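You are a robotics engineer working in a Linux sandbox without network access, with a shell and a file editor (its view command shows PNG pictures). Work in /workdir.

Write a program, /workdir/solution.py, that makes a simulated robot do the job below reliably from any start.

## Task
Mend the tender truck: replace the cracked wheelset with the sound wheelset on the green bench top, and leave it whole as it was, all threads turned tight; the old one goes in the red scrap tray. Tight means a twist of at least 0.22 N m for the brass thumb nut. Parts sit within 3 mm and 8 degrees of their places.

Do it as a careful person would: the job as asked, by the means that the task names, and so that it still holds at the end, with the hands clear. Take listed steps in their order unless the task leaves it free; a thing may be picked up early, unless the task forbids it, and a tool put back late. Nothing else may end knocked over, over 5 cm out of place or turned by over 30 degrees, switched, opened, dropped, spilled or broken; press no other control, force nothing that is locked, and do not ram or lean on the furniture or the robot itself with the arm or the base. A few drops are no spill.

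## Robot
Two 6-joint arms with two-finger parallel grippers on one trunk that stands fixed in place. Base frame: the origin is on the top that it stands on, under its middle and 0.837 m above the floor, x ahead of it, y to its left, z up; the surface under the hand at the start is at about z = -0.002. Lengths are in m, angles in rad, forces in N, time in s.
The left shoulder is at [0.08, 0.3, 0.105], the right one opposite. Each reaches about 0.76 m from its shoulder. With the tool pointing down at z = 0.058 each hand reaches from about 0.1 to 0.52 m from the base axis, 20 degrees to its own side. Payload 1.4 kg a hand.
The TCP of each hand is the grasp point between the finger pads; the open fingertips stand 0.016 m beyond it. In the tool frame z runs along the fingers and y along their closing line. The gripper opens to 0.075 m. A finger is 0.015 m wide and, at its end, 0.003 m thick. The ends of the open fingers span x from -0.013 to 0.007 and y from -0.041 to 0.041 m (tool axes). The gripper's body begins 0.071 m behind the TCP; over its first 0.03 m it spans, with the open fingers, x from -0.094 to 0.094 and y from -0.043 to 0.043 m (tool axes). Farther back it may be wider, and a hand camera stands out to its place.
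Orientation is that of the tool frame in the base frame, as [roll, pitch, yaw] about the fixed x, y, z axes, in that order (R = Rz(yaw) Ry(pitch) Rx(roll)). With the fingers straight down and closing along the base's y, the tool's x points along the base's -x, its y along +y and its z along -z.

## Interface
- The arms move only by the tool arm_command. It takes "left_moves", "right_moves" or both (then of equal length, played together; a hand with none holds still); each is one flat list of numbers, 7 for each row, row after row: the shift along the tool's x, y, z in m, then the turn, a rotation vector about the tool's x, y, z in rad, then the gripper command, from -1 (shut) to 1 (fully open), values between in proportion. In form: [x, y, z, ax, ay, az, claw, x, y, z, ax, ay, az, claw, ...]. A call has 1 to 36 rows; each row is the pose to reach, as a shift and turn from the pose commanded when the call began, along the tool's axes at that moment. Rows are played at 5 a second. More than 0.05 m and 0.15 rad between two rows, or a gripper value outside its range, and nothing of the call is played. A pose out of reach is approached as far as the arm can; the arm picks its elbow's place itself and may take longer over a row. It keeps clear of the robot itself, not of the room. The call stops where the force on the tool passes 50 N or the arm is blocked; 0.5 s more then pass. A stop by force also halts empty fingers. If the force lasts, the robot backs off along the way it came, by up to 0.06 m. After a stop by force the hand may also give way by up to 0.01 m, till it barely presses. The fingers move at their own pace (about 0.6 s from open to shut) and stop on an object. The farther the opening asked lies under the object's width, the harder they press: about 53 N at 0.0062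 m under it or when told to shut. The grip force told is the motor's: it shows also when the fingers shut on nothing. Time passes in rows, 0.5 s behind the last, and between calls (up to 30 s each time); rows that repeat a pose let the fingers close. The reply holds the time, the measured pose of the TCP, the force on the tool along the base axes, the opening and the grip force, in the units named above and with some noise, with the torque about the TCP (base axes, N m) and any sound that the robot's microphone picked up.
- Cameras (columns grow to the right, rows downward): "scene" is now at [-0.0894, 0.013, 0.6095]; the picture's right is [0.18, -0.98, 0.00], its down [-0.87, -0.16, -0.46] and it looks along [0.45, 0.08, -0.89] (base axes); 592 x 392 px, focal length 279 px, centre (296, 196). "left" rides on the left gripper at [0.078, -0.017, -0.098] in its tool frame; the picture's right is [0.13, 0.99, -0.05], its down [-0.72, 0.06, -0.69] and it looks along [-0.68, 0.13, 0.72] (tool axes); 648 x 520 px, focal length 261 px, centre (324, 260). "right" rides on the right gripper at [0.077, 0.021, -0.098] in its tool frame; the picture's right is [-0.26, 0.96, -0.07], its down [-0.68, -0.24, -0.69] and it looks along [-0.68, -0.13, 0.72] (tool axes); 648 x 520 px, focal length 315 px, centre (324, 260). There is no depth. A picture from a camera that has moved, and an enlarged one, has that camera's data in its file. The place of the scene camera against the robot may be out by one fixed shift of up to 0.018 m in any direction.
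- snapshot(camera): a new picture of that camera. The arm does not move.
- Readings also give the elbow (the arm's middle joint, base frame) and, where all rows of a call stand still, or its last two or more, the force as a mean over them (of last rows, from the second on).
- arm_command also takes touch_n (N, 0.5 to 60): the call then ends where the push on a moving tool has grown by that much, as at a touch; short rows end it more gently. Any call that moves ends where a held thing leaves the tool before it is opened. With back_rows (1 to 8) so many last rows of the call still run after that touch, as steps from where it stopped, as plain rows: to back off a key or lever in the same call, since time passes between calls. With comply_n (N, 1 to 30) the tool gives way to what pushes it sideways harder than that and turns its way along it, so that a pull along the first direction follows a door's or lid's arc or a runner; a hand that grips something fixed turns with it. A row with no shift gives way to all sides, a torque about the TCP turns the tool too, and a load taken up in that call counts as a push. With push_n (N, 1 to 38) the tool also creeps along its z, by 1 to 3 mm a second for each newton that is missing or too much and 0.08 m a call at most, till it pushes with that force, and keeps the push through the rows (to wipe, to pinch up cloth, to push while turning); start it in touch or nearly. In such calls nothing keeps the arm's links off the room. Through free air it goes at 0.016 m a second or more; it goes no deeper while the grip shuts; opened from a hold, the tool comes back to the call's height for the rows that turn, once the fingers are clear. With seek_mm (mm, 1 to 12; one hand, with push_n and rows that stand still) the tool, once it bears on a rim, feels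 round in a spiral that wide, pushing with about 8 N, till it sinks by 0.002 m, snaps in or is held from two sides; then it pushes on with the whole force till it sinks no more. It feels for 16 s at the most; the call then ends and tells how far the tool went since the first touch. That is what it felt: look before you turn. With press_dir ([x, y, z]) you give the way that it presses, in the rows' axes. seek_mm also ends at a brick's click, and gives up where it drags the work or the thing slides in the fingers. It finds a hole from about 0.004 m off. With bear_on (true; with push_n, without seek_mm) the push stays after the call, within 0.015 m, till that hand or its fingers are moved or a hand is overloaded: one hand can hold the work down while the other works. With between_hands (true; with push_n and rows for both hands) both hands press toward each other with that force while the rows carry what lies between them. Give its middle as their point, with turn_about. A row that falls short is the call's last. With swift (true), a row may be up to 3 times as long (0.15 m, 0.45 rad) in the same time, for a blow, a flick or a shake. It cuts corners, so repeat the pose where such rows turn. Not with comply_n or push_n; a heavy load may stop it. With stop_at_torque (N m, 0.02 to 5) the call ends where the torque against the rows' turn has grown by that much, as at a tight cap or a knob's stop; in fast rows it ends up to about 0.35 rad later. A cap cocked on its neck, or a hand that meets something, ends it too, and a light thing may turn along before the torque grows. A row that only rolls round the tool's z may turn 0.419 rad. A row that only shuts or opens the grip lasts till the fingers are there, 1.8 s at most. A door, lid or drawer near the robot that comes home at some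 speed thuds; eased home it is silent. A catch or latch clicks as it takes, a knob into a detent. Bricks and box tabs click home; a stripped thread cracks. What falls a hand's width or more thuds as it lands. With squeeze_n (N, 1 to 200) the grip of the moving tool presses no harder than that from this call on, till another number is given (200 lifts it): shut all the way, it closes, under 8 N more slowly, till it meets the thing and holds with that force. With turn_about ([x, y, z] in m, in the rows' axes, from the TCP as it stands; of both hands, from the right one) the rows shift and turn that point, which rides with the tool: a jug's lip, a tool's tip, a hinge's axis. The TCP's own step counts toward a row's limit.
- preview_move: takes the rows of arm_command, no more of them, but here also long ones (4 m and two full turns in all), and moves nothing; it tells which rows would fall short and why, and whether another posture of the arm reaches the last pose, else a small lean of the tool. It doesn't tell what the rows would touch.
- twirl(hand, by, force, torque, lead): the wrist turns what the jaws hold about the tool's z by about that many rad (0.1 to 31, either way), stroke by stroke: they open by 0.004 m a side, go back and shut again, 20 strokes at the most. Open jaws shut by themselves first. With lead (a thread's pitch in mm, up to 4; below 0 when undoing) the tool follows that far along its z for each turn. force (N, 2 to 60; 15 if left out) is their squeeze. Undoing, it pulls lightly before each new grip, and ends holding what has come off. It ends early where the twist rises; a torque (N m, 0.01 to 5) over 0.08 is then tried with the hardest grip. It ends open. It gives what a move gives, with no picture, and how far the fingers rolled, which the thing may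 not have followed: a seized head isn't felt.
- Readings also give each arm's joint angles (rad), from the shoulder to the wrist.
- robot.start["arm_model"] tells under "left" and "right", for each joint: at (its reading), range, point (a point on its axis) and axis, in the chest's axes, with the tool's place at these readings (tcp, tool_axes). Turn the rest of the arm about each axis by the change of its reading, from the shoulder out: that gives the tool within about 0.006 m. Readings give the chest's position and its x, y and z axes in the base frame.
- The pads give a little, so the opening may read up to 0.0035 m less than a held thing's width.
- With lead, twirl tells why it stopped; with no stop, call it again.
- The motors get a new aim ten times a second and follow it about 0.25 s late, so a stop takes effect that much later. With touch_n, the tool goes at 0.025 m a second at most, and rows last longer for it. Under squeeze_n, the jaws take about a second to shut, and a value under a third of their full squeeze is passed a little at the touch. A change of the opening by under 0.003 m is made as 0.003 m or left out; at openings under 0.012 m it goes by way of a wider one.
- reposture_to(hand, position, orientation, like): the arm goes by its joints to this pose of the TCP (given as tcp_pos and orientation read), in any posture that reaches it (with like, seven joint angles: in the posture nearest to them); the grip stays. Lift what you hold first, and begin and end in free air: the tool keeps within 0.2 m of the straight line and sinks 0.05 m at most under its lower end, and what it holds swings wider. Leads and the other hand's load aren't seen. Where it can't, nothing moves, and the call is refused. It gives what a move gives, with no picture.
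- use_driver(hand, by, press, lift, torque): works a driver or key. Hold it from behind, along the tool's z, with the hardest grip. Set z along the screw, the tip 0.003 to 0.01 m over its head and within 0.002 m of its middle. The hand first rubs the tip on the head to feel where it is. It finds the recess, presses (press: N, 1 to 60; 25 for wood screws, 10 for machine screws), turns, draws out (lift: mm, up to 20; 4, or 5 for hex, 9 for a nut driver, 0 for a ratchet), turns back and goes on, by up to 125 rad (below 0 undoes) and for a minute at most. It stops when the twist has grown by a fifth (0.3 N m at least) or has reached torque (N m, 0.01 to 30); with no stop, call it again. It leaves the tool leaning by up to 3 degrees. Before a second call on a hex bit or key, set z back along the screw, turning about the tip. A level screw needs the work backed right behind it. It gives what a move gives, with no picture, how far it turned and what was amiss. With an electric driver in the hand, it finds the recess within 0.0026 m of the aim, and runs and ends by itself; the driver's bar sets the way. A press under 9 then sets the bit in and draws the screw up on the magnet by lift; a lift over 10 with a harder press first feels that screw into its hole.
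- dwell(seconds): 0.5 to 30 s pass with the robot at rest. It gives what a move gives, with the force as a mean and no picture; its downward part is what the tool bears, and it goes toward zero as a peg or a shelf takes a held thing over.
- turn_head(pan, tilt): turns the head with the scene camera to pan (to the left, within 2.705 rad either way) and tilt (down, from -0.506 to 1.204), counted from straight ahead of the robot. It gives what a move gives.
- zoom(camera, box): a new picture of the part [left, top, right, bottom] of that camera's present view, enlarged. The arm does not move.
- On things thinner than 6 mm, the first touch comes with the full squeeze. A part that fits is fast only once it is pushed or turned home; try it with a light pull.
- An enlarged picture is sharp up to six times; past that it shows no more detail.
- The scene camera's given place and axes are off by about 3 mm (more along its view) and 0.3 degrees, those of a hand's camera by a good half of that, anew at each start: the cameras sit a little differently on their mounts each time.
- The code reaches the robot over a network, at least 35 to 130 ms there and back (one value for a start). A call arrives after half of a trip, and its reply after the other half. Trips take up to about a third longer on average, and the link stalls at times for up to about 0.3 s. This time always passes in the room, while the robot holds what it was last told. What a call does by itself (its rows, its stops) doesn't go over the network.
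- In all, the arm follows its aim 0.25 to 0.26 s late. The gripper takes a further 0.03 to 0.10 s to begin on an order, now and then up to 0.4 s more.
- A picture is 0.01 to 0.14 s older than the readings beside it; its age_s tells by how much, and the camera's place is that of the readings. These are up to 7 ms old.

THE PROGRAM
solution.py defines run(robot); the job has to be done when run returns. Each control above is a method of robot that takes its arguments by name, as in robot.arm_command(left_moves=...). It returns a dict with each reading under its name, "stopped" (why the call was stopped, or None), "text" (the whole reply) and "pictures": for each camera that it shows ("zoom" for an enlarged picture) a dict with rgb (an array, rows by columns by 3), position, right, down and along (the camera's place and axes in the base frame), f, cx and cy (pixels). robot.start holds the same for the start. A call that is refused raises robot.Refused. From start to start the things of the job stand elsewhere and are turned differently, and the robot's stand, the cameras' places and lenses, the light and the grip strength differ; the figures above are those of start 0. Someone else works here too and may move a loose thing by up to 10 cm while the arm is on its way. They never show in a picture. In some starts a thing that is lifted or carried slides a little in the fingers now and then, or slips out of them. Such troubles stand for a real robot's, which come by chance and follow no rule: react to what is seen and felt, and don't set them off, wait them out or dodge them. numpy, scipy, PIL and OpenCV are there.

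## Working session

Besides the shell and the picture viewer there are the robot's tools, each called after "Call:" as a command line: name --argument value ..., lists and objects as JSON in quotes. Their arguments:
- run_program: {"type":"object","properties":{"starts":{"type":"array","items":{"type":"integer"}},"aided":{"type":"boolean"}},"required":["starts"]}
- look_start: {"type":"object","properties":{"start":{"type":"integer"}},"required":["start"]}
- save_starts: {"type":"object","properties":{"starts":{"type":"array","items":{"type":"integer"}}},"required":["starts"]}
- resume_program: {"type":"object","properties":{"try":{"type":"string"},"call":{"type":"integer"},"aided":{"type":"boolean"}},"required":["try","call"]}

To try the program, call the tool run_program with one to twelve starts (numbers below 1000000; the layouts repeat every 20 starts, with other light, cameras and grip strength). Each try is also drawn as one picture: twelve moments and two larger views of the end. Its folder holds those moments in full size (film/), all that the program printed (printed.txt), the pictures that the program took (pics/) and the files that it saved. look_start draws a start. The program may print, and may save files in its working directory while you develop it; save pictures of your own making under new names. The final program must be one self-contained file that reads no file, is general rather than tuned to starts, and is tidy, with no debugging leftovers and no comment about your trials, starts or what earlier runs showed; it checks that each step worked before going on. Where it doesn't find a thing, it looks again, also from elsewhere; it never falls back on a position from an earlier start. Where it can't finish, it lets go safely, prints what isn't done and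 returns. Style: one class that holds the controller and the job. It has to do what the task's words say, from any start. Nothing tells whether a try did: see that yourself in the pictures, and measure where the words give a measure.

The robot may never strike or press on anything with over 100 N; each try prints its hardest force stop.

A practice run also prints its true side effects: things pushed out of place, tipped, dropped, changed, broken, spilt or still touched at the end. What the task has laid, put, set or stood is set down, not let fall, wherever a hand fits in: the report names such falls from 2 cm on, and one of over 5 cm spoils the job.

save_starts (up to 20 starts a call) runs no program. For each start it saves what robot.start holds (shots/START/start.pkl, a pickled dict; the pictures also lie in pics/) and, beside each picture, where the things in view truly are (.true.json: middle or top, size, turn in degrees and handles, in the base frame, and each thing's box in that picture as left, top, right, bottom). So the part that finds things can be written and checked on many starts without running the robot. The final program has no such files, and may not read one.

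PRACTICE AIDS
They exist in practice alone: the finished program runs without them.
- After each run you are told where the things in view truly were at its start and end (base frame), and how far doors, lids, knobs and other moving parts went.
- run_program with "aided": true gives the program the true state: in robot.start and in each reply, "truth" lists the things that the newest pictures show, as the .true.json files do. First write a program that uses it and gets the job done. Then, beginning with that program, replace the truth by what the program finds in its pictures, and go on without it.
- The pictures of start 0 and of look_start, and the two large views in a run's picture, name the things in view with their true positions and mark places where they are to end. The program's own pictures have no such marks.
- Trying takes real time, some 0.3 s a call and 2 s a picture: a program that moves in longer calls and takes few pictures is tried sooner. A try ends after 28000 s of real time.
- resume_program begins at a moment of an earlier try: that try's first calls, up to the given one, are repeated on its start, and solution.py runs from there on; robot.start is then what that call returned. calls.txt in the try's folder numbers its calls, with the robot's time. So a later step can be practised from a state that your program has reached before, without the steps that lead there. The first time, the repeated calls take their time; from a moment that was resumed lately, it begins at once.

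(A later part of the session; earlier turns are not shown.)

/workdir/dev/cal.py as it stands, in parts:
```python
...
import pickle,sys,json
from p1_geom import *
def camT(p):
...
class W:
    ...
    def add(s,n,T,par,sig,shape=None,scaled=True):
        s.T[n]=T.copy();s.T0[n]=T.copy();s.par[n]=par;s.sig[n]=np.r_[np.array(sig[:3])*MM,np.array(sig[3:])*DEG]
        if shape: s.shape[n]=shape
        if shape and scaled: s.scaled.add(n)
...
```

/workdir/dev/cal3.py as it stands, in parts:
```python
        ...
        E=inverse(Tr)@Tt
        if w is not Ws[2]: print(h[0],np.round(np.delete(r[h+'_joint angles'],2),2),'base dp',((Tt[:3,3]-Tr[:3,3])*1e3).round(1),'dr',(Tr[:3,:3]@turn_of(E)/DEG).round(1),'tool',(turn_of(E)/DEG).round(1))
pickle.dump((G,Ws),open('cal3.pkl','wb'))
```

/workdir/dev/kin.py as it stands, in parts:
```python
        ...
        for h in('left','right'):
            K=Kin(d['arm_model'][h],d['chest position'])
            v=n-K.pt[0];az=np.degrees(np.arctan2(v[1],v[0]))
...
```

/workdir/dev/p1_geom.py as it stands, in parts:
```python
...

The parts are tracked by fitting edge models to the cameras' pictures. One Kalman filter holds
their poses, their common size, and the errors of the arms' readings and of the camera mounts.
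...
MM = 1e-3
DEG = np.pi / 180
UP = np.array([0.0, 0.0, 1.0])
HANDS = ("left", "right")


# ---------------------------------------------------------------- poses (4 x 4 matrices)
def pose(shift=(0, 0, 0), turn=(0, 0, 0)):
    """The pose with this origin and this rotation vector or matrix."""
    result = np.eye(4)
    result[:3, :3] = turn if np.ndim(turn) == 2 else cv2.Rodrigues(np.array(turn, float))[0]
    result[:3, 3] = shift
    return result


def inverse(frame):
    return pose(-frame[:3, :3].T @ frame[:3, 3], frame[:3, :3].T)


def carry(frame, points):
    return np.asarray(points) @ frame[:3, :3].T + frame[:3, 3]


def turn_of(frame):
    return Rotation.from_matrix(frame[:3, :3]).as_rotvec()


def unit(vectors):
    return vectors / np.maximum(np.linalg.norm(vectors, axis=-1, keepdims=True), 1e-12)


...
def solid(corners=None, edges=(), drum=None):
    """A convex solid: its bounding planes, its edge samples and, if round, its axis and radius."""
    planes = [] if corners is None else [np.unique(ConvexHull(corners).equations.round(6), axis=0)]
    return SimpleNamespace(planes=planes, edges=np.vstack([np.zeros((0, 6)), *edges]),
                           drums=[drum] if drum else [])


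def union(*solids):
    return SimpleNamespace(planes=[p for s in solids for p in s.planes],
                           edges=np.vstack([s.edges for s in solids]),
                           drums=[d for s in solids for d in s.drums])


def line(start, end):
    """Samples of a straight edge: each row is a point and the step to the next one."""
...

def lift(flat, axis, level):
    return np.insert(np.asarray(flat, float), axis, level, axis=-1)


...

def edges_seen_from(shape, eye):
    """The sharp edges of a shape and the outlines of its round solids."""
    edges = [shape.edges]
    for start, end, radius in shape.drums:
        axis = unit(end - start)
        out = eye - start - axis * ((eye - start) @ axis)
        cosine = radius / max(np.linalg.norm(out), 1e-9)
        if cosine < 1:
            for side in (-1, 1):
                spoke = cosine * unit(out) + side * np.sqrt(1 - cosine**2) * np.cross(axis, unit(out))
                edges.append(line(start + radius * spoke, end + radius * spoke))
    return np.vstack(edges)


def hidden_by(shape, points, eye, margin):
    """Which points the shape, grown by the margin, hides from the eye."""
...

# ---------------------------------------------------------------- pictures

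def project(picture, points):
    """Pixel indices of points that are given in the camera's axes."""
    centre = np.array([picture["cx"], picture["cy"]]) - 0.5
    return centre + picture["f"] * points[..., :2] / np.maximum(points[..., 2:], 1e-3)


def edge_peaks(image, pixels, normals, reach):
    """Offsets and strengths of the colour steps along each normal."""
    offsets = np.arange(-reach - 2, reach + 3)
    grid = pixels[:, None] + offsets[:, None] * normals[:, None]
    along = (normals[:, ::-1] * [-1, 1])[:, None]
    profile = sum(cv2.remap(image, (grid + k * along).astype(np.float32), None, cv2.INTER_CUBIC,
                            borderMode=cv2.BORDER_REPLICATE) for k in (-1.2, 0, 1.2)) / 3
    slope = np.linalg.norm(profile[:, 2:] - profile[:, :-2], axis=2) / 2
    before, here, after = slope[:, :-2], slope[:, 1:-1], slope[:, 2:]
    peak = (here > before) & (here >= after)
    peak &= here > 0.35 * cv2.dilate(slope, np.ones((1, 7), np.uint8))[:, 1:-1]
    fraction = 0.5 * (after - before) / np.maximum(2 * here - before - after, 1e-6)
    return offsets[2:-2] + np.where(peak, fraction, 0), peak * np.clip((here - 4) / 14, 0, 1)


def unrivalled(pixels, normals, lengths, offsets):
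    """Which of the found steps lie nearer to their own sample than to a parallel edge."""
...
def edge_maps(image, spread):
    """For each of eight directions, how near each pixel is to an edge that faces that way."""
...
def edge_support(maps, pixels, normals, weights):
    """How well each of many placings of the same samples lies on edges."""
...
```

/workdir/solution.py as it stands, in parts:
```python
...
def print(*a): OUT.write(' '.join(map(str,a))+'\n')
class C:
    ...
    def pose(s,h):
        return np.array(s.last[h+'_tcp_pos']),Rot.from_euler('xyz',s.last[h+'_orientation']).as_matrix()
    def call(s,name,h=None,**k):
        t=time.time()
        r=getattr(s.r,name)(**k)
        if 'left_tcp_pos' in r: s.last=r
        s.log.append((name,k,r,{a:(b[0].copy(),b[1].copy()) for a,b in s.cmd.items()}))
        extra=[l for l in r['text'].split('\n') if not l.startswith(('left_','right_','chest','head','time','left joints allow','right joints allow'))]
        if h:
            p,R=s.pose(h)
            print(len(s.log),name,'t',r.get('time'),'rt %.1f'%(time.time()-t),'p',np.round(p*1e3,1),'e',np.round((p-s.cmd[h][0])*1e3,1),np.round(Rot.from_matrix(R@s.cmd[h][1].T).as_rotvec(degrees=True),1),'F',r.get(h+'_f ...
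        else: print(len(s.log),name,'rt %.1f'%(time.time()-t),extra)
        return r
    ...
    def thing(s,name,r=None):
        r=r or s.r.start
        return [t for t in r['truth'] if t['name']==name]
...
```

```bash
cd /workdir/dev; cp p1_geom.py p1_old.py; sed -i 's/from p1_geom import/from p1_old import/' cal.py; python3 - <<'E'
s=open('p1_geom.py').read()
a=s.index('def lift(');b=s.index('def edges_seen_from')
s=s[:a]+'''def spokes(axis, radius, count):
    first = unit(np.cross(axis, [0.6, 0.7, 0.3]))
    second = np.cross(unit(axis), first)
    angle = np.arange(count)[:, None] * 2 * np.pi / count
    return radius * (np.cos(angle) * first + np.sin(angle) * second)


def circle(middle, radius, axis=UP):
    rim = spokes(axis, radius, max(14, int(2 * radius)))
    return np.hstack([rim + middle, np.cross(unit(axis), rim) * 2 * np.pi / len(rim)])


def loop(corners):
    return [line(a, b) for a, b in zip(corners, np.roll(corners, 1, 0))]


def prism(polygon, axis, low, high):
    below, above = (np.insert(np.array(polygon, float), axis, level, 1) for level in (low, high))
    return solid(np.vstack([below, above]), [*loop(below), *loop(above), *map(line, below, above)])


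def box(x0, x1, y0, y1, z0, z1):
    return prism([(x0, y0), (x1, y0), (x1, y1), (x0, y1)], 2, z0, z1)


def cylinder(start, end, radius):
    start, end = np.asarray(start, float), np.asarray(end, float)
    rim = spokes(end - start, radius, 20)
    return solid(np.vstack([start + rim, end + rim]),
                 [circle(middle, radius, end - start) for middle in (start, end)],
                 (start, end, radius))


def bare(shape):
    """The shape without its edges: it only hides what lies behind it."""
    return SimpleNamespace(planes=shape.planes, edges=shape.edges[:0], drums=[])


'''+s[b:]
s=s.replace('''# ---------------------------------------------------------------- pictures
''','''#SHAPES

# ---------------------------------------------------------------- pictures

def camera_pose(picture):
    axes = np.c_[picture["right"], picture["down"], picture["along"]]
    return pose(picture["position"], Rotation.from_matrix(axes).as_matrix())

''')
s=s.replace('''    return offsets[2:-2] + np.where(peak, fraction, 0), peak * np.clip((here - 4) / 14, 0, 1)
''','''    return offsets[2:-2] + np.where(peak, fraction, 0), peak * here


def nearest_edges(image, pixels, normals, tolerance):
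    """For each sample: the offset of its edge, the trust in it, and whether it is a close hit."""
    offsets, slopes = edge_peaks(image, pixels, normals, int(3 * tolerance + 1))
    trust = np.clip((slopes - 3) / 12, 0, 1) / (1 + (offsets / tolerance) ** 2) ** 2
    hit = np.clip((slopes - 2.5) / 4, 0, 1) * np.exp(-0.5 * (offsets / 0.9) ** 2)
    best = np.arange(len(pixels)), trust.argmax(1)
    return offsets[best], trust[best], hit.max(1)
''')
s=s.replace('''def unit(''','''def doubt(shift, turn):
    """Six standard deviations, from millimetres and degrees (one for all axes, or three)."""
    return np.r_[np.ones(3) * shift * MM, np.ones(3) * turn * DEG] + 1e-6


def unit(''')
s=s.replace('HANDS = ("left", "right")\n','HANDS = ("left", "right")\nSIDES = (-1, 1)\n')
open('p1_geom.py','w').write(s)
E
cat > p1_shapes.py <<'E'
# The kit's proportions; its true size is measured. The origin of the truck and of its jig is the
# foot of the stud, with x along the truck. A wheelset's axle lies along its y.
KEEPER_THICKNESS, KEEPER_WIDTH = 9, 46
NUT_HEIGHT, NUT_WIDTH = 15, 26
STUD_HEIGHT = 19
AXLE_X, AXLE_Z = 54, -5.4
FLANGE_RADIUS, WHEEL_INSIDE, WHEEL_OUTSIDE = 24.8, 28.9, 42
JIG_DEPTH = 55.5
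SPARE_HEIGHT = 29

WHEELSET = union(
    cylinder((0, -WHEEL_INSIDE, 0), (0, WHEEL_INSIDE, 0), 3),
    *[cylinder((0, side * inner, 0), (0, side * outer, 0), radius) for side in SIDES
      for inner, outer, radius in ((WHEEL_INSIDE, 31.9, FLANGE_RADIUS), (31.9, WHEEL_OUTSIDE, 22),
                                   (WHEEL_OUTSIDE, 43.9, 4.9))])
SHAPES = {
    "jig": union(
        box(-114.7, 114.7, -49.8, 49.8, -JIG_DEPTH, -48.2),
        *[box(end * 88.7, end * 99.7, -25.7, 25.7, -48.2, -36.4) for end in SIDES],
        *[box(end * 70.2, end * 87.8, side * 25.7, side * 36.7, -48.2, -38.4)
          for end in SIDES for side in SIDES]),
    "truck": union(
        box(-88, 88, -25, 25, -48.2, -40),
        *[prism([(-88, -40), (88, -40), (70, 0), (-70, 0)], 1, side * 17, side * 25)
          for side in SIDES],
        *[solid(edges=loop([(-20, y, -32), (20, y, -32), (20, y, -10), (-20, y, -10)]))
          for y in (-25, 25)]),
    "keeper": union(
        box(-70, 70, -KEEPER_WIDTH / 2, KEEPER_WIDTH / 2, 0, KEEPER_THICKNESS),
        solid(edges=[circle((x, 0, KEEPER_THICKNESS), radius)
                     for x, radius in ((-20, 2.75), (0, 3.3), (20, 2.75))])),
    "nut": union(cylinder((0, 0, 1), (0, 0, NUT_HEIGHT), NUT_WIDTH / 2),
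                 solid(edges=[circle((0, 0, z), 2.9) for z in (0, NUT_HEIGHT)])),
    "cracked": WHEELSET,
    "sound": WHEELSET,
    "spare": WHEELSET,
    "holder": union(*[box(side * 4, side * 35, -22, 22, 0, 34) for side in SIDES]),
}

# The robot's own parts: the rims of the plates that the arms stand on, and the grippers.
PLATES = solid(edges=[line((xa, side * ya, 0), (xb, side * yb, 0)) for side in SIDES
                      for xa, ya, xb, yb in ((17, 190, 17, 410), (17, 190, 103, 190),
                                             (103, 190, 103, 260), (17, 410, 70, 410))])


def gripper_shape(gap):
    """The gripper in the tool frame; its edges are the fingers' outline in the hand's camera."""
    tip = [(6, 0, 16), (-6, 0, 16), (6, 3, 16), (-6, 3, 16),
           (7, 0, -15), (-30, 0, -15), (7, 8, -15), (-30, 8, -15)]
    shank = [*tip[4:], (7, 0, -78), (7, 26, -56), (7, 26, -78),
             (-72, 0, -58), (-72, 26, -58), (-72, 0, -78), (-72, 26, -78)]
    outline = [((5, 0, 15.5), (-4, 0, 15.5)), ((-9.3, 0, 12), (-32.9, 0, -20)),
               ((6.5, 3.1, 10), (6.5, 7.5, -14)), ((6.5, 9.5, -18), (6.5, 22.8, -50))]
    out = np.array([0, gap / MM / 2, 0])
    fingers = []
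    for side in SIDES:
        fingers += [solid((piece + out) * [1, side, 1]) for piece in (tip, shank)]
        fingers.append(solid(edges=[line(*(ends + out) * [1, side, 1]) for ends in outline]))
    reach = max(45, out[1] + 26)
    return union(*fingers, bare(box(-92, 2, -reach, reach, -100, -69)))

E
cat > p2_vision.py <<'E'


class Setback(Exception):
    """A step did not work out."""


class TruckMender:
    """The controller and the job."""

    def __init__(self, robot):
        self.robot = robot
        self.reading = robot.start
        self.random = np.random.default_rng(0)
        self.frames = {}
        self.scale = 1.0
        self.cov = np.array([[0.06**2]])
        self.lenses = dict(robot.start["pictures"])
        self.arms = {}
        self.place("plates", pose(), None, doubt(0, 0), PLATES)
        self.place("bench", pose((0, 0, -4 * MM)), None, doubt((0, 0, 4), 0))
        for hand in HANDS:
            read = self.read_pose(hand)
            mount = inverse(read) @ camera_pose(self.lenses[hand])
            chain = joint_chain(robot.start["arm_model"][hand], robot.start["chest position"])
            self.arms[hand] = SimpleNamespace(chain=chain, mount=mount, read=read, aim=read,
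                                              claw=1.0, held=None)
            self.place(hand, read, None, doubt(6, 2.5))
            self.place(hand + " camera", mount, hand, doubt(1.8, 0.17))
            self.place(hand + " arm", pose(), None, doubt(0, 0))

    # ------------------------------------------------------------ the belief

    def place(self, name, frame, parent, deviation, shape=None):
        """Put a thing at a pose in its parent's frame, forgetting what was known of it."""
        if name in self.frames:
            slot = self.frames[name].slot
        else:
            slot = slice(len(self.cov), len(self.cov) + 6)
            self.cov = np.pad(self.cov, (0, 6))
        self.frames[name] = SimpleNamespace(pose=frame, parent=parent, slot=slot,
                                            shape=SHAPES.get(name, shape))
        self.cov[slot] = self.cov[:, slot] = 0
        self.loosen(name, deviation)

    def loosen(self, name, deviation):
        slot = self.frames[name].slot
        self.cov[slot, slot] += np.diag(deviation**2)

    def attach(self, name, parent, deviation):
        """Let a thing ride with another parent from where it is."""
        self.place(name, self.relative(name, parent), parent, deviation)

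    def relative(self, name, parent):
        frame = inverse(self.world(parent)) @ self.world(name)
        return pose(frame[:3, 3] * MM / self.size(parent), frame[:3, :3])

    def size(self, name):
        """Metres for each unit of a thing's shape."""
        return MM * self.scale if name in SHAPES else MM

    def lineage(self, name):
        return [] if name is None else [name] + self.lineage(self.frames[name].parent)

    def world(self, name):
        if name is None:
            return pose()
        frame = self.frames[name]
        shift = frame.pose[:3, 3] * self.size(frame.parent) / MM
        return self.world(frame.parent) @ pose(shift, frame.pose[:3, :3])

    def spot(self, name, point=(0, 0, 0), turn=(0, 0, 0)):
        """The pose in the base frame of a place on a thing."""
        return self.world(name) @ pose(np.multiply(point, self.size(name)), turn)

    def belief(self):
        frames = {name: SimpleNamespace(**vars(frame)) for name, frame in self.frames.items()}
        return SimpleNamespace(frames=frames, scale=self.scale, cov=self.cov.copy())

    def adopt(self, belief, change=None):
        """Take up a belief, altered by a change of the filter's state."""
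        change = np.zeros(len(belief.cov)) if change is None else change
        self.scale, self.cov = belief.scale * np.exp(change[0]), belief.cov.copy()
        self.frames = {name: SimpleNamespace(**vars(f)) for name, f in belief.frames.items()}
        for frame in self.frames.values():
            shift, turn = change[frame.slot].reshape(2, 3)
            frame.pose = pose(frame.pose[:3, 3] + shift, (pose(turn=turn) @ frame.pose)[:3, :3])

    def read_pose(self, hand):
        turn = Rotation.from_euler("xyz", self.reading[hand + "_orientation"])
        return pose(self.reading[hand + "_tcp_pos"], turn.as_matrix())

    def follow(self, hand, read):
        """Move the believed hand along with its reading; the reading's error drifts on the way."""
        arm, frame = self.arms[hand], self.frames[hand]
        shift, turn = read[:3, 3] - arm.read[:3, 3], read @ inverse(arm.read)
        frame.pose = pose(frame.pose[:3, 3] + shift, (turn @ frame.pose)[:3, :3])
        far, angle = np.linalg.norm(shift), np.linalg.norm(turn_of(turn))
        lean = np.linalg.norm(read[:3, 2] - arm.read[:3, 2])
        self.loosen(hand, doubt(0.1 + 20 * far + 1.3 * angle + 5 * lean,
                                0.05 + 4 * far + 0.25 * angle + 1.5 * lean))
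        arm.read = read

    # ------------------------------------------------------------ seeing

    def view(self, camera, middle=None, width=None):
        """Take a picture; with a point and a width in metres, an enlarged one of that place."""
        eye = camera + " camera"
        window = None
        if middle is not None:
            window = zoom_box(self.lenses[camera], carry(inverse(self.world(eye)), middle), width)
        if window:
            picture = self.robot.zoom(camera=camera, box=window)["pictures"]["zoom"]
        else:
            picture = self.robot.snapshot(camera=camera)["pictures"][camera]
        if camera in HANDS:
            self.follow(camera, camera_pose(picture) @ inverse(self.arms[camera].mount))
        for hand, arm in self.arms.items():
            self.frames[hand].shape = gripper_shape(self.reading[hand + "_finger_gap"])
            self.frames[hand + " arm"].shape = arm_shape(arm, self.reading[hand + "_joint angles"])
        return SimpleNamespace(camera=camera, eye=eye, picture=picture,
                               image=picture["rgb"].astype(np.float32))

    def outline(self, view, names):
        """The edge samples of these things that the view should show."""
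        camera = self.world(view.eye)
        points, steps, owners = [], [], []
        for name in names:
            frame, size = self.world(name), self.size(name)
            eye = carry(inverse(frame), camera[:3, 3]) / size
            edges = edges_seen_from(self.frames[name].shape, eye) * size
            points.append(carry(frame, edges[:, :3]))
            steps.append(edges[:, 3:] @ frame[:3, :3].T)
            owners += [name] * len(edges)
        points, steps = np.vstack(points), np.vstack(steps)
        local = carry(inverse(camera), points)
        pixels = project(view.picture, local)
        tangents = project(view.picture, local + steps @ camera[:3, :3]) - pixels
        lengths = np.linalg.norm(tangents, axis=1)
        limits = np.array(view.image.shape[1::-1]) - 5
        shown = np.flatnonzero((local[:, 2] > 0.02) & (lengths > 0.2)
                               & ((pixels > 4) & (pixels < limits)).all(1))
        shown = shown[~self.hidden(view, points[shown])]
        return SimpleNamespace(points=points[shown], local=local[shown], pixels=pixels[shown],
                               normals=unit(tangents[shown])[:, ::-1] * [1, -1],
                               lengths=lengths[shown], weights=np.minimum(lengths[shown] / 5, 1),
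                               owners=np.array(owners)[shown])

    def hidden(self, view, points):
        """Which points lie behind a known thing or a part of the robot."""
        eye = self.world(view.eye)[:3, 3]
        hidden = np.zeros(len(points), bool)
        for name, frame in self.frames.items():
            if frame.shape and name != view.camera + " arm":
                back, size = inverse(self.world(name)), self.size(name)
                margin = -0.2 if name in SHAPES else 1.5 if name == view.camera else 4
                hidden[~hidden] = hidden_by(frame.shape, carry(back, points[~hidden]) / size,
                                            carry(back, eye) / size, margin)
        return hidden

    def jacobian(self, view, samples):
        """How the samples' pixels move with the filter's state: samples by 2 by state."""
        local = samples.local
        slope = np.concatenate([np.tile(np.eye(2), (len(local), 1, 1)),
                                -(local[:, :2] / local[:, 2:])[..., None]], axis=2)
        slope = slope * (view.picture["f"] / local[:, 2:, None]) @ self.world(view.eye)[:3, :3].T
        result = np.zeros((len(local), 2, len(self.cov)))
        movers = [(view.eye, slice(None), -1)]
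        movers += [(name, samples.owners == name, 1) for name in set(samples.owners)]
        for mover, rows, sign in movers:
            for name in self.lineage(mover):
                frame = self.frames[name]
                axes = sign * self.world(frame.parent)[:3, :3]
                lever = (samples.points[rows] - self.world(name)[:3, 3])[:, None]
                result[rows, :, frame.slot] += np.concatenate(
                    [slope[rows] @ axes, np.cross(lever, slope[rows]) @ axes], axis=2)
                if name in SHAPES:
                    result[rows, :, 0] = (slope[rows] * lever).sum(2)
        return result

    def search(self, view, names, cov):
        """The change of state, within this uncertainty, that best lays the things on edges."""
        samples = self.outline(view, names)
        if len(samples.points) < 12:
            return np.zeros(len(cov))
        some = slice(None, None, 1 + len(samples.points) // 400)
        pixels, normals, weights = samples.pixels[some], samples.normals[some], samples.weights[some]
        root = matrix_root(cov)
        motion = self.jacobian(view, samples)[some] @ root
        across = np.einsum("ni,nij->nj", normals, motion)
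        modes = np.linalg.svd(across, full_matrices=False)[2][:10].T
        motion, across = motion @ modes, across @ modes
        blur = np.percentile(np.linalg.norm(across, axis=1), 90)
        if blur < 1.2:
            return np.zeros(len(cov))

        def settle(guess):
            for tolerance in np.minimum((4, 3, 2, 1.5, 1.2), blur):
                offsets, trust, _ = nearest_edges(view.image, pixels + motion @ guess, normals, tolerance)
                weighted = across.T * trust * weights / (2 * tolerance) ** 2
                guess = guess + np.linalg.solve(weighted @ across + np.eye(len(guess)),
                                                weighted @ offsets - guess)
            hits = nearest_edges(view.image, pixels + motion @ guess, normals, 1)[2]
            return hits @ weights / weights.sum() - 0.002 * guess @ guess, tuple(guess)

        best = settle(np.zeros(modes.shape[1]))
        for middle, width in ((0, 1.2), (1, min(0.6, 4 / blur))):
            maps = edge_maps(view.image, max(1.5, blur * width / 4))
            guesses = middle * np.array(best[1]) + self.random.normal(0, width, (2500, len(best[1])))
            support = edge_support(maps, pixels + np.moveaxis(motion @ guesses.T, 2, 0), normals, weights)
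            best = max(best, *map(settle, guesses[np.argsort(-support)[:10]]))
        return root @ modes @ best[1]

    def fit(self, views, names):
        """Update the belief from these views; tell for each thing what share of its edges is hit."""
        prior = self.belief()
        root, cov = matrix_root(prior.cov), prior.cov
        change = np.zeros(len(cov))
        for count, newest in enumerate(views, 1):
            change = change + self.search(newest, names, cov)
            for tolerance in (2, 1.4, 1, 0.8):
                self.adopt(prior, change)
                information, pull, tally = np.eye(len(cov)), np.zeros(len(cov)), []
                for view in views[:count]:
                    samples = self.outline(view, names)
                    if len(samples.points) < 6:
                        continue
                    offsets, trust, hits = nearest_edges(view.image, samples.pixels, samples.normals, tolerance)
                    trust *= unrivalled(samples.pixels, samples.normals, samples.lengths, offsets)
                    across = np.einsum("ni,nij->nj", samples.normals, self.jacobian(view, samples))
                    weighted = (across @ root).T * trust * samples.weights / (1.6 * tolerance) ** 2
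                    information += weighted @ across @ root
                    pull += weighted @ (offsets + across @ change)
                    tally.append((samples, hits))
                change = root @ np.linalg.solve(information, pull)
            cov = root @ np.linalg.solve(information, root.T)
            self.adopt(prior, change)
        self.cov = cov
        return {name: sum((s.weights * hits) @ (s.owners == name) for s, hits in tally)
                / max(sum(s.weights @ (s.owners == name) for s, _ in tally), 10) for name in names}
E
cat > p1_more.py <<'E'


def zoom_box(picture, middle, width):
    """The pixel box of this width in metres round a point in the camera's axes, if it is smaller."""
    whole = np.array(picture["rgb"].shape[1::-1])
    share = max(picture["f"] * width / max(middle[2], 0.01) / whole[0], 1 / 6)
    if share > 0.9:
        return None
    corner = np.clip(project(picture, middle) - share * whole / 2, 0, (1 - share) * whole)
    return [int(value) for value in (*corner, *(corner + share * whole))]


def colour_masks(rgb):
    """Which pixels are of the green bench, of something red, and of wood or brass."""
    red, green, blue = np.moveaxis(cv2.GaussianBlur(rgb.astype(np.float32), (0, 0), 0.8) + 4, 2, 0)
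    scarlet = (red > 1.8 * green) & (blue > 0.65 * green) & (red > 1.5 * blue)
    return SimpleNamespace(green=(green > 1.08 * red) & (green > 0.97 * blue), red=scarlet,
                           warm=(red > 0.97 * green) & (red > 1.1 * blue))


def matrix_root(cov):
    values, vectors = np.linalg.eigh(cov)
    return vectors * np.sqrt(values.clip(0))


# ---------------------------------------------------------------- the arms' joints

def joint_chain(model, chest):
    used = np.linalg.norm(model["axis"], axis=1) > 0.5
    axes = Rotation.from_matrix(np.transpose(model["tool_axes"])).as_matrix()
    return SimpleNamespace(used=used, rest=np.array(model["at"])[used],
                           limits=np.array(model["range"])[used],
                           points=np.add(model["point"], chest)[used],
                           axes=unit(np.array(model["axis"])[used]),
                           tool=pose(np.add(model["tcp"], chest), axes))


def forward(chain, angles):
    """The tool's pose and the joints' points and axes at these angles."""
    frame, points, axes = pose(), [], []
    for point, axis, angle in zip(chain.points, chain.axes, angles - chain.rest):
        points.append(carry(frame, point))
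        axes.append(frame[:3, :3] @ axis)
        turn = pose(turn=axis * angle)
        turn[:3, 3] = point - turn[:3, :3] @ point
        frame = frame @ turn
    return frame @ chain.tool, np.array(points), np.array(axes)


def joint_angles(chain, target, margin=0.02):
    """The angles that reach a pose this far within the joints' limits, or None."""
    angles = chain.rest.copy()
    out = target[:3, 3] - chain.points[0]
    bearing = np.arctan2(out[1], out[0])
    heading = np.arctan2(-target[0, 1], target[1, 1]) - bearing
    angles[0] = bearing * chain.axes[0, 2]
    angles[-1] = np.arctan2(np.sin(heading), np.cos(heading)) * chain.axes[-1, 2]
    for _ in range(15):
        angles = np.clip(angles, chain.limits[:, 0] + margin, chain.limits[:, 1] - margin)
        tool, points, axes = forward(chain, angles)
        error = np.r_[target[:3, 3] - tool[:3, 3], 0.3 * turn_of(target @ inverse(tool))]
        if np.linalg.norm(error) < 0.3 * MM:
            return angles
        rates = np.hstack([np.cross(axes, tool[:3, 3] - points), 0.3 * axes])
        step = rates @ np.linalg.solve(rates.T @ rates + 1e-5 * np.eye(6), error)
        angles = angles + step * min(1, 0.5 / np.abs(step).max())
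    return None


def arm_shape(arm, angles):
    """The arm's links and its camera bracket in the base frame."""
    tool, joints, _ = forward(arm.chain, np.array(angles)[arm.chain.used])
    palm, root = carry(tool, [(-0.044, 0, -0.09), (-0.02, 0, -0.125)])
    lens, back = carry(tool @ arm.mount, [(0, 0, 0.005), (0, 0, -0.035)])
    links = [(joints[1], joints[2], 45), (joints[2], joints[3], 50), (joints[3], joints[4], 50),
             (joints[5], joints[3], 50), (palm, joints[5], 34), (root, back, 12), (lens, back, 20)]
    return union(*[solid(np.vstack([end / MM + spokes(b - a, radius, 8) for end in (a, b)]))
                   for a, b, radius in links])
E
cat > build.py <<'E'
import sys,os
os.chdir('/workdir/dev')
r=lambda f:open(f).read() if os.path.exists(f) else ''
s=r('p1_geom.py').replace('#SHAPES\n',r('p1_shapes.py'))+r('p1_more.py')+r('p2_vision.py')+r('p2_find.py')+r('p3_motion.py')+r('p4_job.py')
open('sol.py','w').write(s)
for f in sys.argv[1:]: s+='\n\n'+r(f)
open('../solution.py','w').write(s)
E
python3 build.py; cat > t1.py <<'E'
import pickle,time,cal
from sol import *
G,Ws=pickle.load(open('cal4.pkl','rb'))
class Fake:
    def zoom(s,**k):return {'pictures':{'zoom':s.p}}
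    def snapshot(s,camera):return {'pictures':{camera:s.p}}
for run,w in zip(('005_start0','005_start7','005_start4'),Ws):
    L=pickle.load(open(f'../runs/{run}/log.pkl','rb'));F=Fake();F.start=L[0][2];m=TruckMender(F)
    def V(c,p):F.p=p;return m.view(c)
    m.place('scene camera',camera_pose(L[2][2]['pictures']['scene']),None,doubt(11,.3))
    print(m.fit([V('scene',L[2][2]['pictures']['scene'])]+[V('scene',L[i][2]['pictures']['zoom']) for i in(5,6)],['plates']),((m.world('scene camera')-w.world('scene'))[:3,3]*1e3).round(1))
    J=w.world('jig');m.place('jig',pose([*(J[:2,3]+.004),JIG_DEPTH*MM],turn_of(J)+[0,0,.03]),'bench',doubt((6,6,3),(0,0,2)))
    m.place('truck',pose(),'jig',doubt((.3,.4,.1),(0,0,.2)))
    for n,p in(('keeper',(0,0,0)),('nut',(0,0,9)),('cracked',(54,0,-5.4)),('sound',(-54,0,-5.4))):m.place(n,pose(np.array(p)*MM),'truck',doubt(.2,.2))
    names=['jig','truck','keeper','nut','cracked','sound']
    q=m.fit([V('scene',L[3][2]['pictures']['zoom'])],names);print(np.round(list(q.values()),2),m.scale,w.scale,((m.world('jig')-J)[:3,3]*1e3).round(1))
    b=m.belief();out=[]
    for mode in(0,1):
      for P in w.pics[1:]:
        h=P['hand'];m.reading=P['read']
        if mode==0 or P is w.pics[1]:
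            m.adopt(b)
            for a in HANDS: m.arms[a].read=m.read_pose(a);m.place(a,m.read_pose(a),None,doubt(7,2.7))
        t=time.time();q=m.fit([V(h,P['pic'])],names)
        a=inverse(m.world(h+' camera'))@m.world('truck');c=inverse(w.world(P['cam']))@w.world('truck')
        out.append('%.1f/%.2f/%.2f'%(np.linalg.norm(a[:3,3]/m.scale-c[:3,3]/w.scale)*1e3,np.mean(list(q.values())),q['keeper']))
      print(' '.join(out),'%.1fs'%(time.time()-t),m.scale,m.cov[0,0]**.5);out=[]
E
OMP_NUM_THREADS=1 python3 t1.py
```

```text
{'plates': np.float64(0.8306997234970755)} [-1.2  2.   1.4]
[0.92 0.61 0.95 0.8  0.78 0.73] 1.0811284557392604 1.0690547672227388 [ 5.6  0.3 -5. ]
0.1/0.78/0.96 0.2/0.80/0.99 0.2/0.79/0.99 0.1/0.80/0.95 0.1/0.76/0.94 0.1/0.80/0.94 0.1/0.80/0.95 0.1/0.81/0.90 0.1/0.79/0.88 0.2/0.73/0.95 0.1/0.75/0.96 0.1/0.73/0.92 0.1/0.74/0.96 0.1/0.75/0.87 0.1/0.77/0.93 0.1/0.77/0.78 0.1/0.71/0.87 0.1/0.76/0.86 0.3s 1.0777130386587086 0.006708827137346498
0.1/0.78/0.96 0.2/0.79/0.99 0.2/0.78/0.99 0.2/0.79/0.94 0.1/0.76/0.94 0.1/0.80/0.94 0.2/0.79/0.94 0.1/0.82/0.90 0.1/0.79/0.87 0.2/0.73/0.95 0.2/0.75/0.95 0.2/0.72/0.92 0.1/0.74/0.95 0.7/0.61/0.84 2.7/0.00/0.00 4.9/0.00/0.00 1.5/0.58/0.78 0.2/0.75/0.86 0.3s 1.0745792463425683 0.004968129780934991
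{'plates': np.float64(0.7804926748922104)} [-1.4  3.8 -2.4]
[0.94 0.68 0.94 0.78 0.79 0.82] 0.9592205059494814 0.9649909614738877 [-0.8  3.6  1.4]
0.1/0.75/0.97 0.2/0.74/0.98 0.1/0.78/0.93 0.1/0.76/0.92 0.2/0.77/0.91 0.1/0.79/0.94 0.2/0.79/0.90 0.1/0.79/0.89 0.2/0.78/0.91 0.1/0.81/0.98 0.0/0.81/0.99 0.1/0.78/0.89 0.1/0.78/0.91 0.2/0.81/0.92 0.2/0.81/0.94 0.2/0.81/0.83 0.1/0.79/0.90 0.1/0.81/0.91 0.4s 0.9579988431900238 0.007135630633787436
0.1/0.75/0.97 0.2/0.74/0.98 0.2/0.79/0.92 0.1/0.78/0.91 0.1/0.76/0.88 0.2/0.76/0.93 0.1/0.71/0.85 0.2/0.79/0.89 0.4/0.76/0.91 0.1/0.81/0.98 0.1/0.82/0.99 0.1/0.78/0.88 0.1/0.78/0.90 0.3/0.81/0.91 2.2/0.00/0.00 3.8/0.00/0.00 0.3/0.77/0.89 0.2/0.82/0.90 0.4s 0.9621016279488294 0.004987524741189819
{'plates': np.float64(0.8298471637261604)} [ -2.1  -6.9 -10.5]
[0.91 0.53 0.95 0.84 0.79 0.82] 0.9780341644251588 0.9900623501020442 [-0.3 -6.7 -1.7]
0.1/0.74/0.91 0.1/0.74/0.92 0.1/0.74/0.87 0.1/0.76/0.84 0.1/0.77/0.96 0.1/0.77/0.95 0.1/0.77/0.84 0.2/0.76/0.94 0.3/0.74/0.75 0.1/0.80/0.97 0.0/0.79/0.98 0.8/0.75/0.86 0.6/0.78/0.88 0.4/0.78/0.95 0.1/0.78/0.94 0.1/0.80/0.89 0.2/0.76/0.92 0.2/0.78/0.89 0.3s 0.9765386531536656 0.007105651665839352
0.1/0.73/0.91 0.1/0.74/0.92 0.2/0.75/0.87 0.1/0.79/0.85 0.9/0.57/0.81 0.6/0.46/0.46 1.4/0.47/0.53 1.5/0.61/0.78 0.3/0.74/0.78 0.1/0.80/0.97 0.1/0.80/0.98 0.1/0.79/0.90 0.1/0.78/0.89 0.4/0.73/0.91 0.5/0.00/0.00 1.1/0.00/0.00 0.8/0.70/0.88 0.1/0.78/0.88 0.3s 0.978898375748225 0.0050514925648287605
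```

```bash
cd /workdir/dev; cat > t2.py <<'E'
import pickle,time,cal
from sol import *
G,Ws=pickle.load(open('cal4.pkl','rb'))
class Fake:
    def snapshot(s,camera):return {'pictures':{camera:s.p}}
for run,w in zip(('005_start0','005_start7','005_start4'),Ws):
    L=pickle.load(open(f'../runs/{run}/log.pkl','rb'));F=Fake();F.start=L[0][2];m=TruckMender(F)
    def V(c,p):F.p=p;return m.view(c)
    m.place('scene camera',w.world('scene'),None,doubt(0,0));print(run,(turn_of(inverse(w.T0['scene'])@w.T['scene'])/DEG).round(2))
    for side,i in((1,5),(-1,6)):
        out=[]
        for xa, ya, xb, yb in ((17, 190, 17, 410), (103, 190, 103, 260),(17, 190, 103, 190), (17, 410, 70, 410)):
            m.place('p',pose(),None,doubt((4,4,0),0),solid(edges=[line((xa, side * ya, 0), (xb, side * yb, 0))]))
            q=m.fit([V('scene',L[i][2]['pictures']['zoom'])],['p']);out.append(m.world('p')[int(ya==yb),3]*1e3+(xa if xa==xb else side*ya))
        print(np.round(out,1))
E
OMP_NUM_THREADS=1 python3 t2.py
```

```text
005_start0 [-0.26 -0.22  0.01]
[ 15.7 102.6 188.8 409. ]
[  16.   102.3 -189.6 -408.6]
005_start7 [-0.18  0.06  0.03]
[ 16.7 102.8 189.1 408.2]
[  15.8  102.1 -189.4 -408.4]
005_start4 [-0.48  0.07 -0.02]
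[ 16.1 102.2 188.1 408.4]
[  14.4  101.5 -189.5 -408.5]
```

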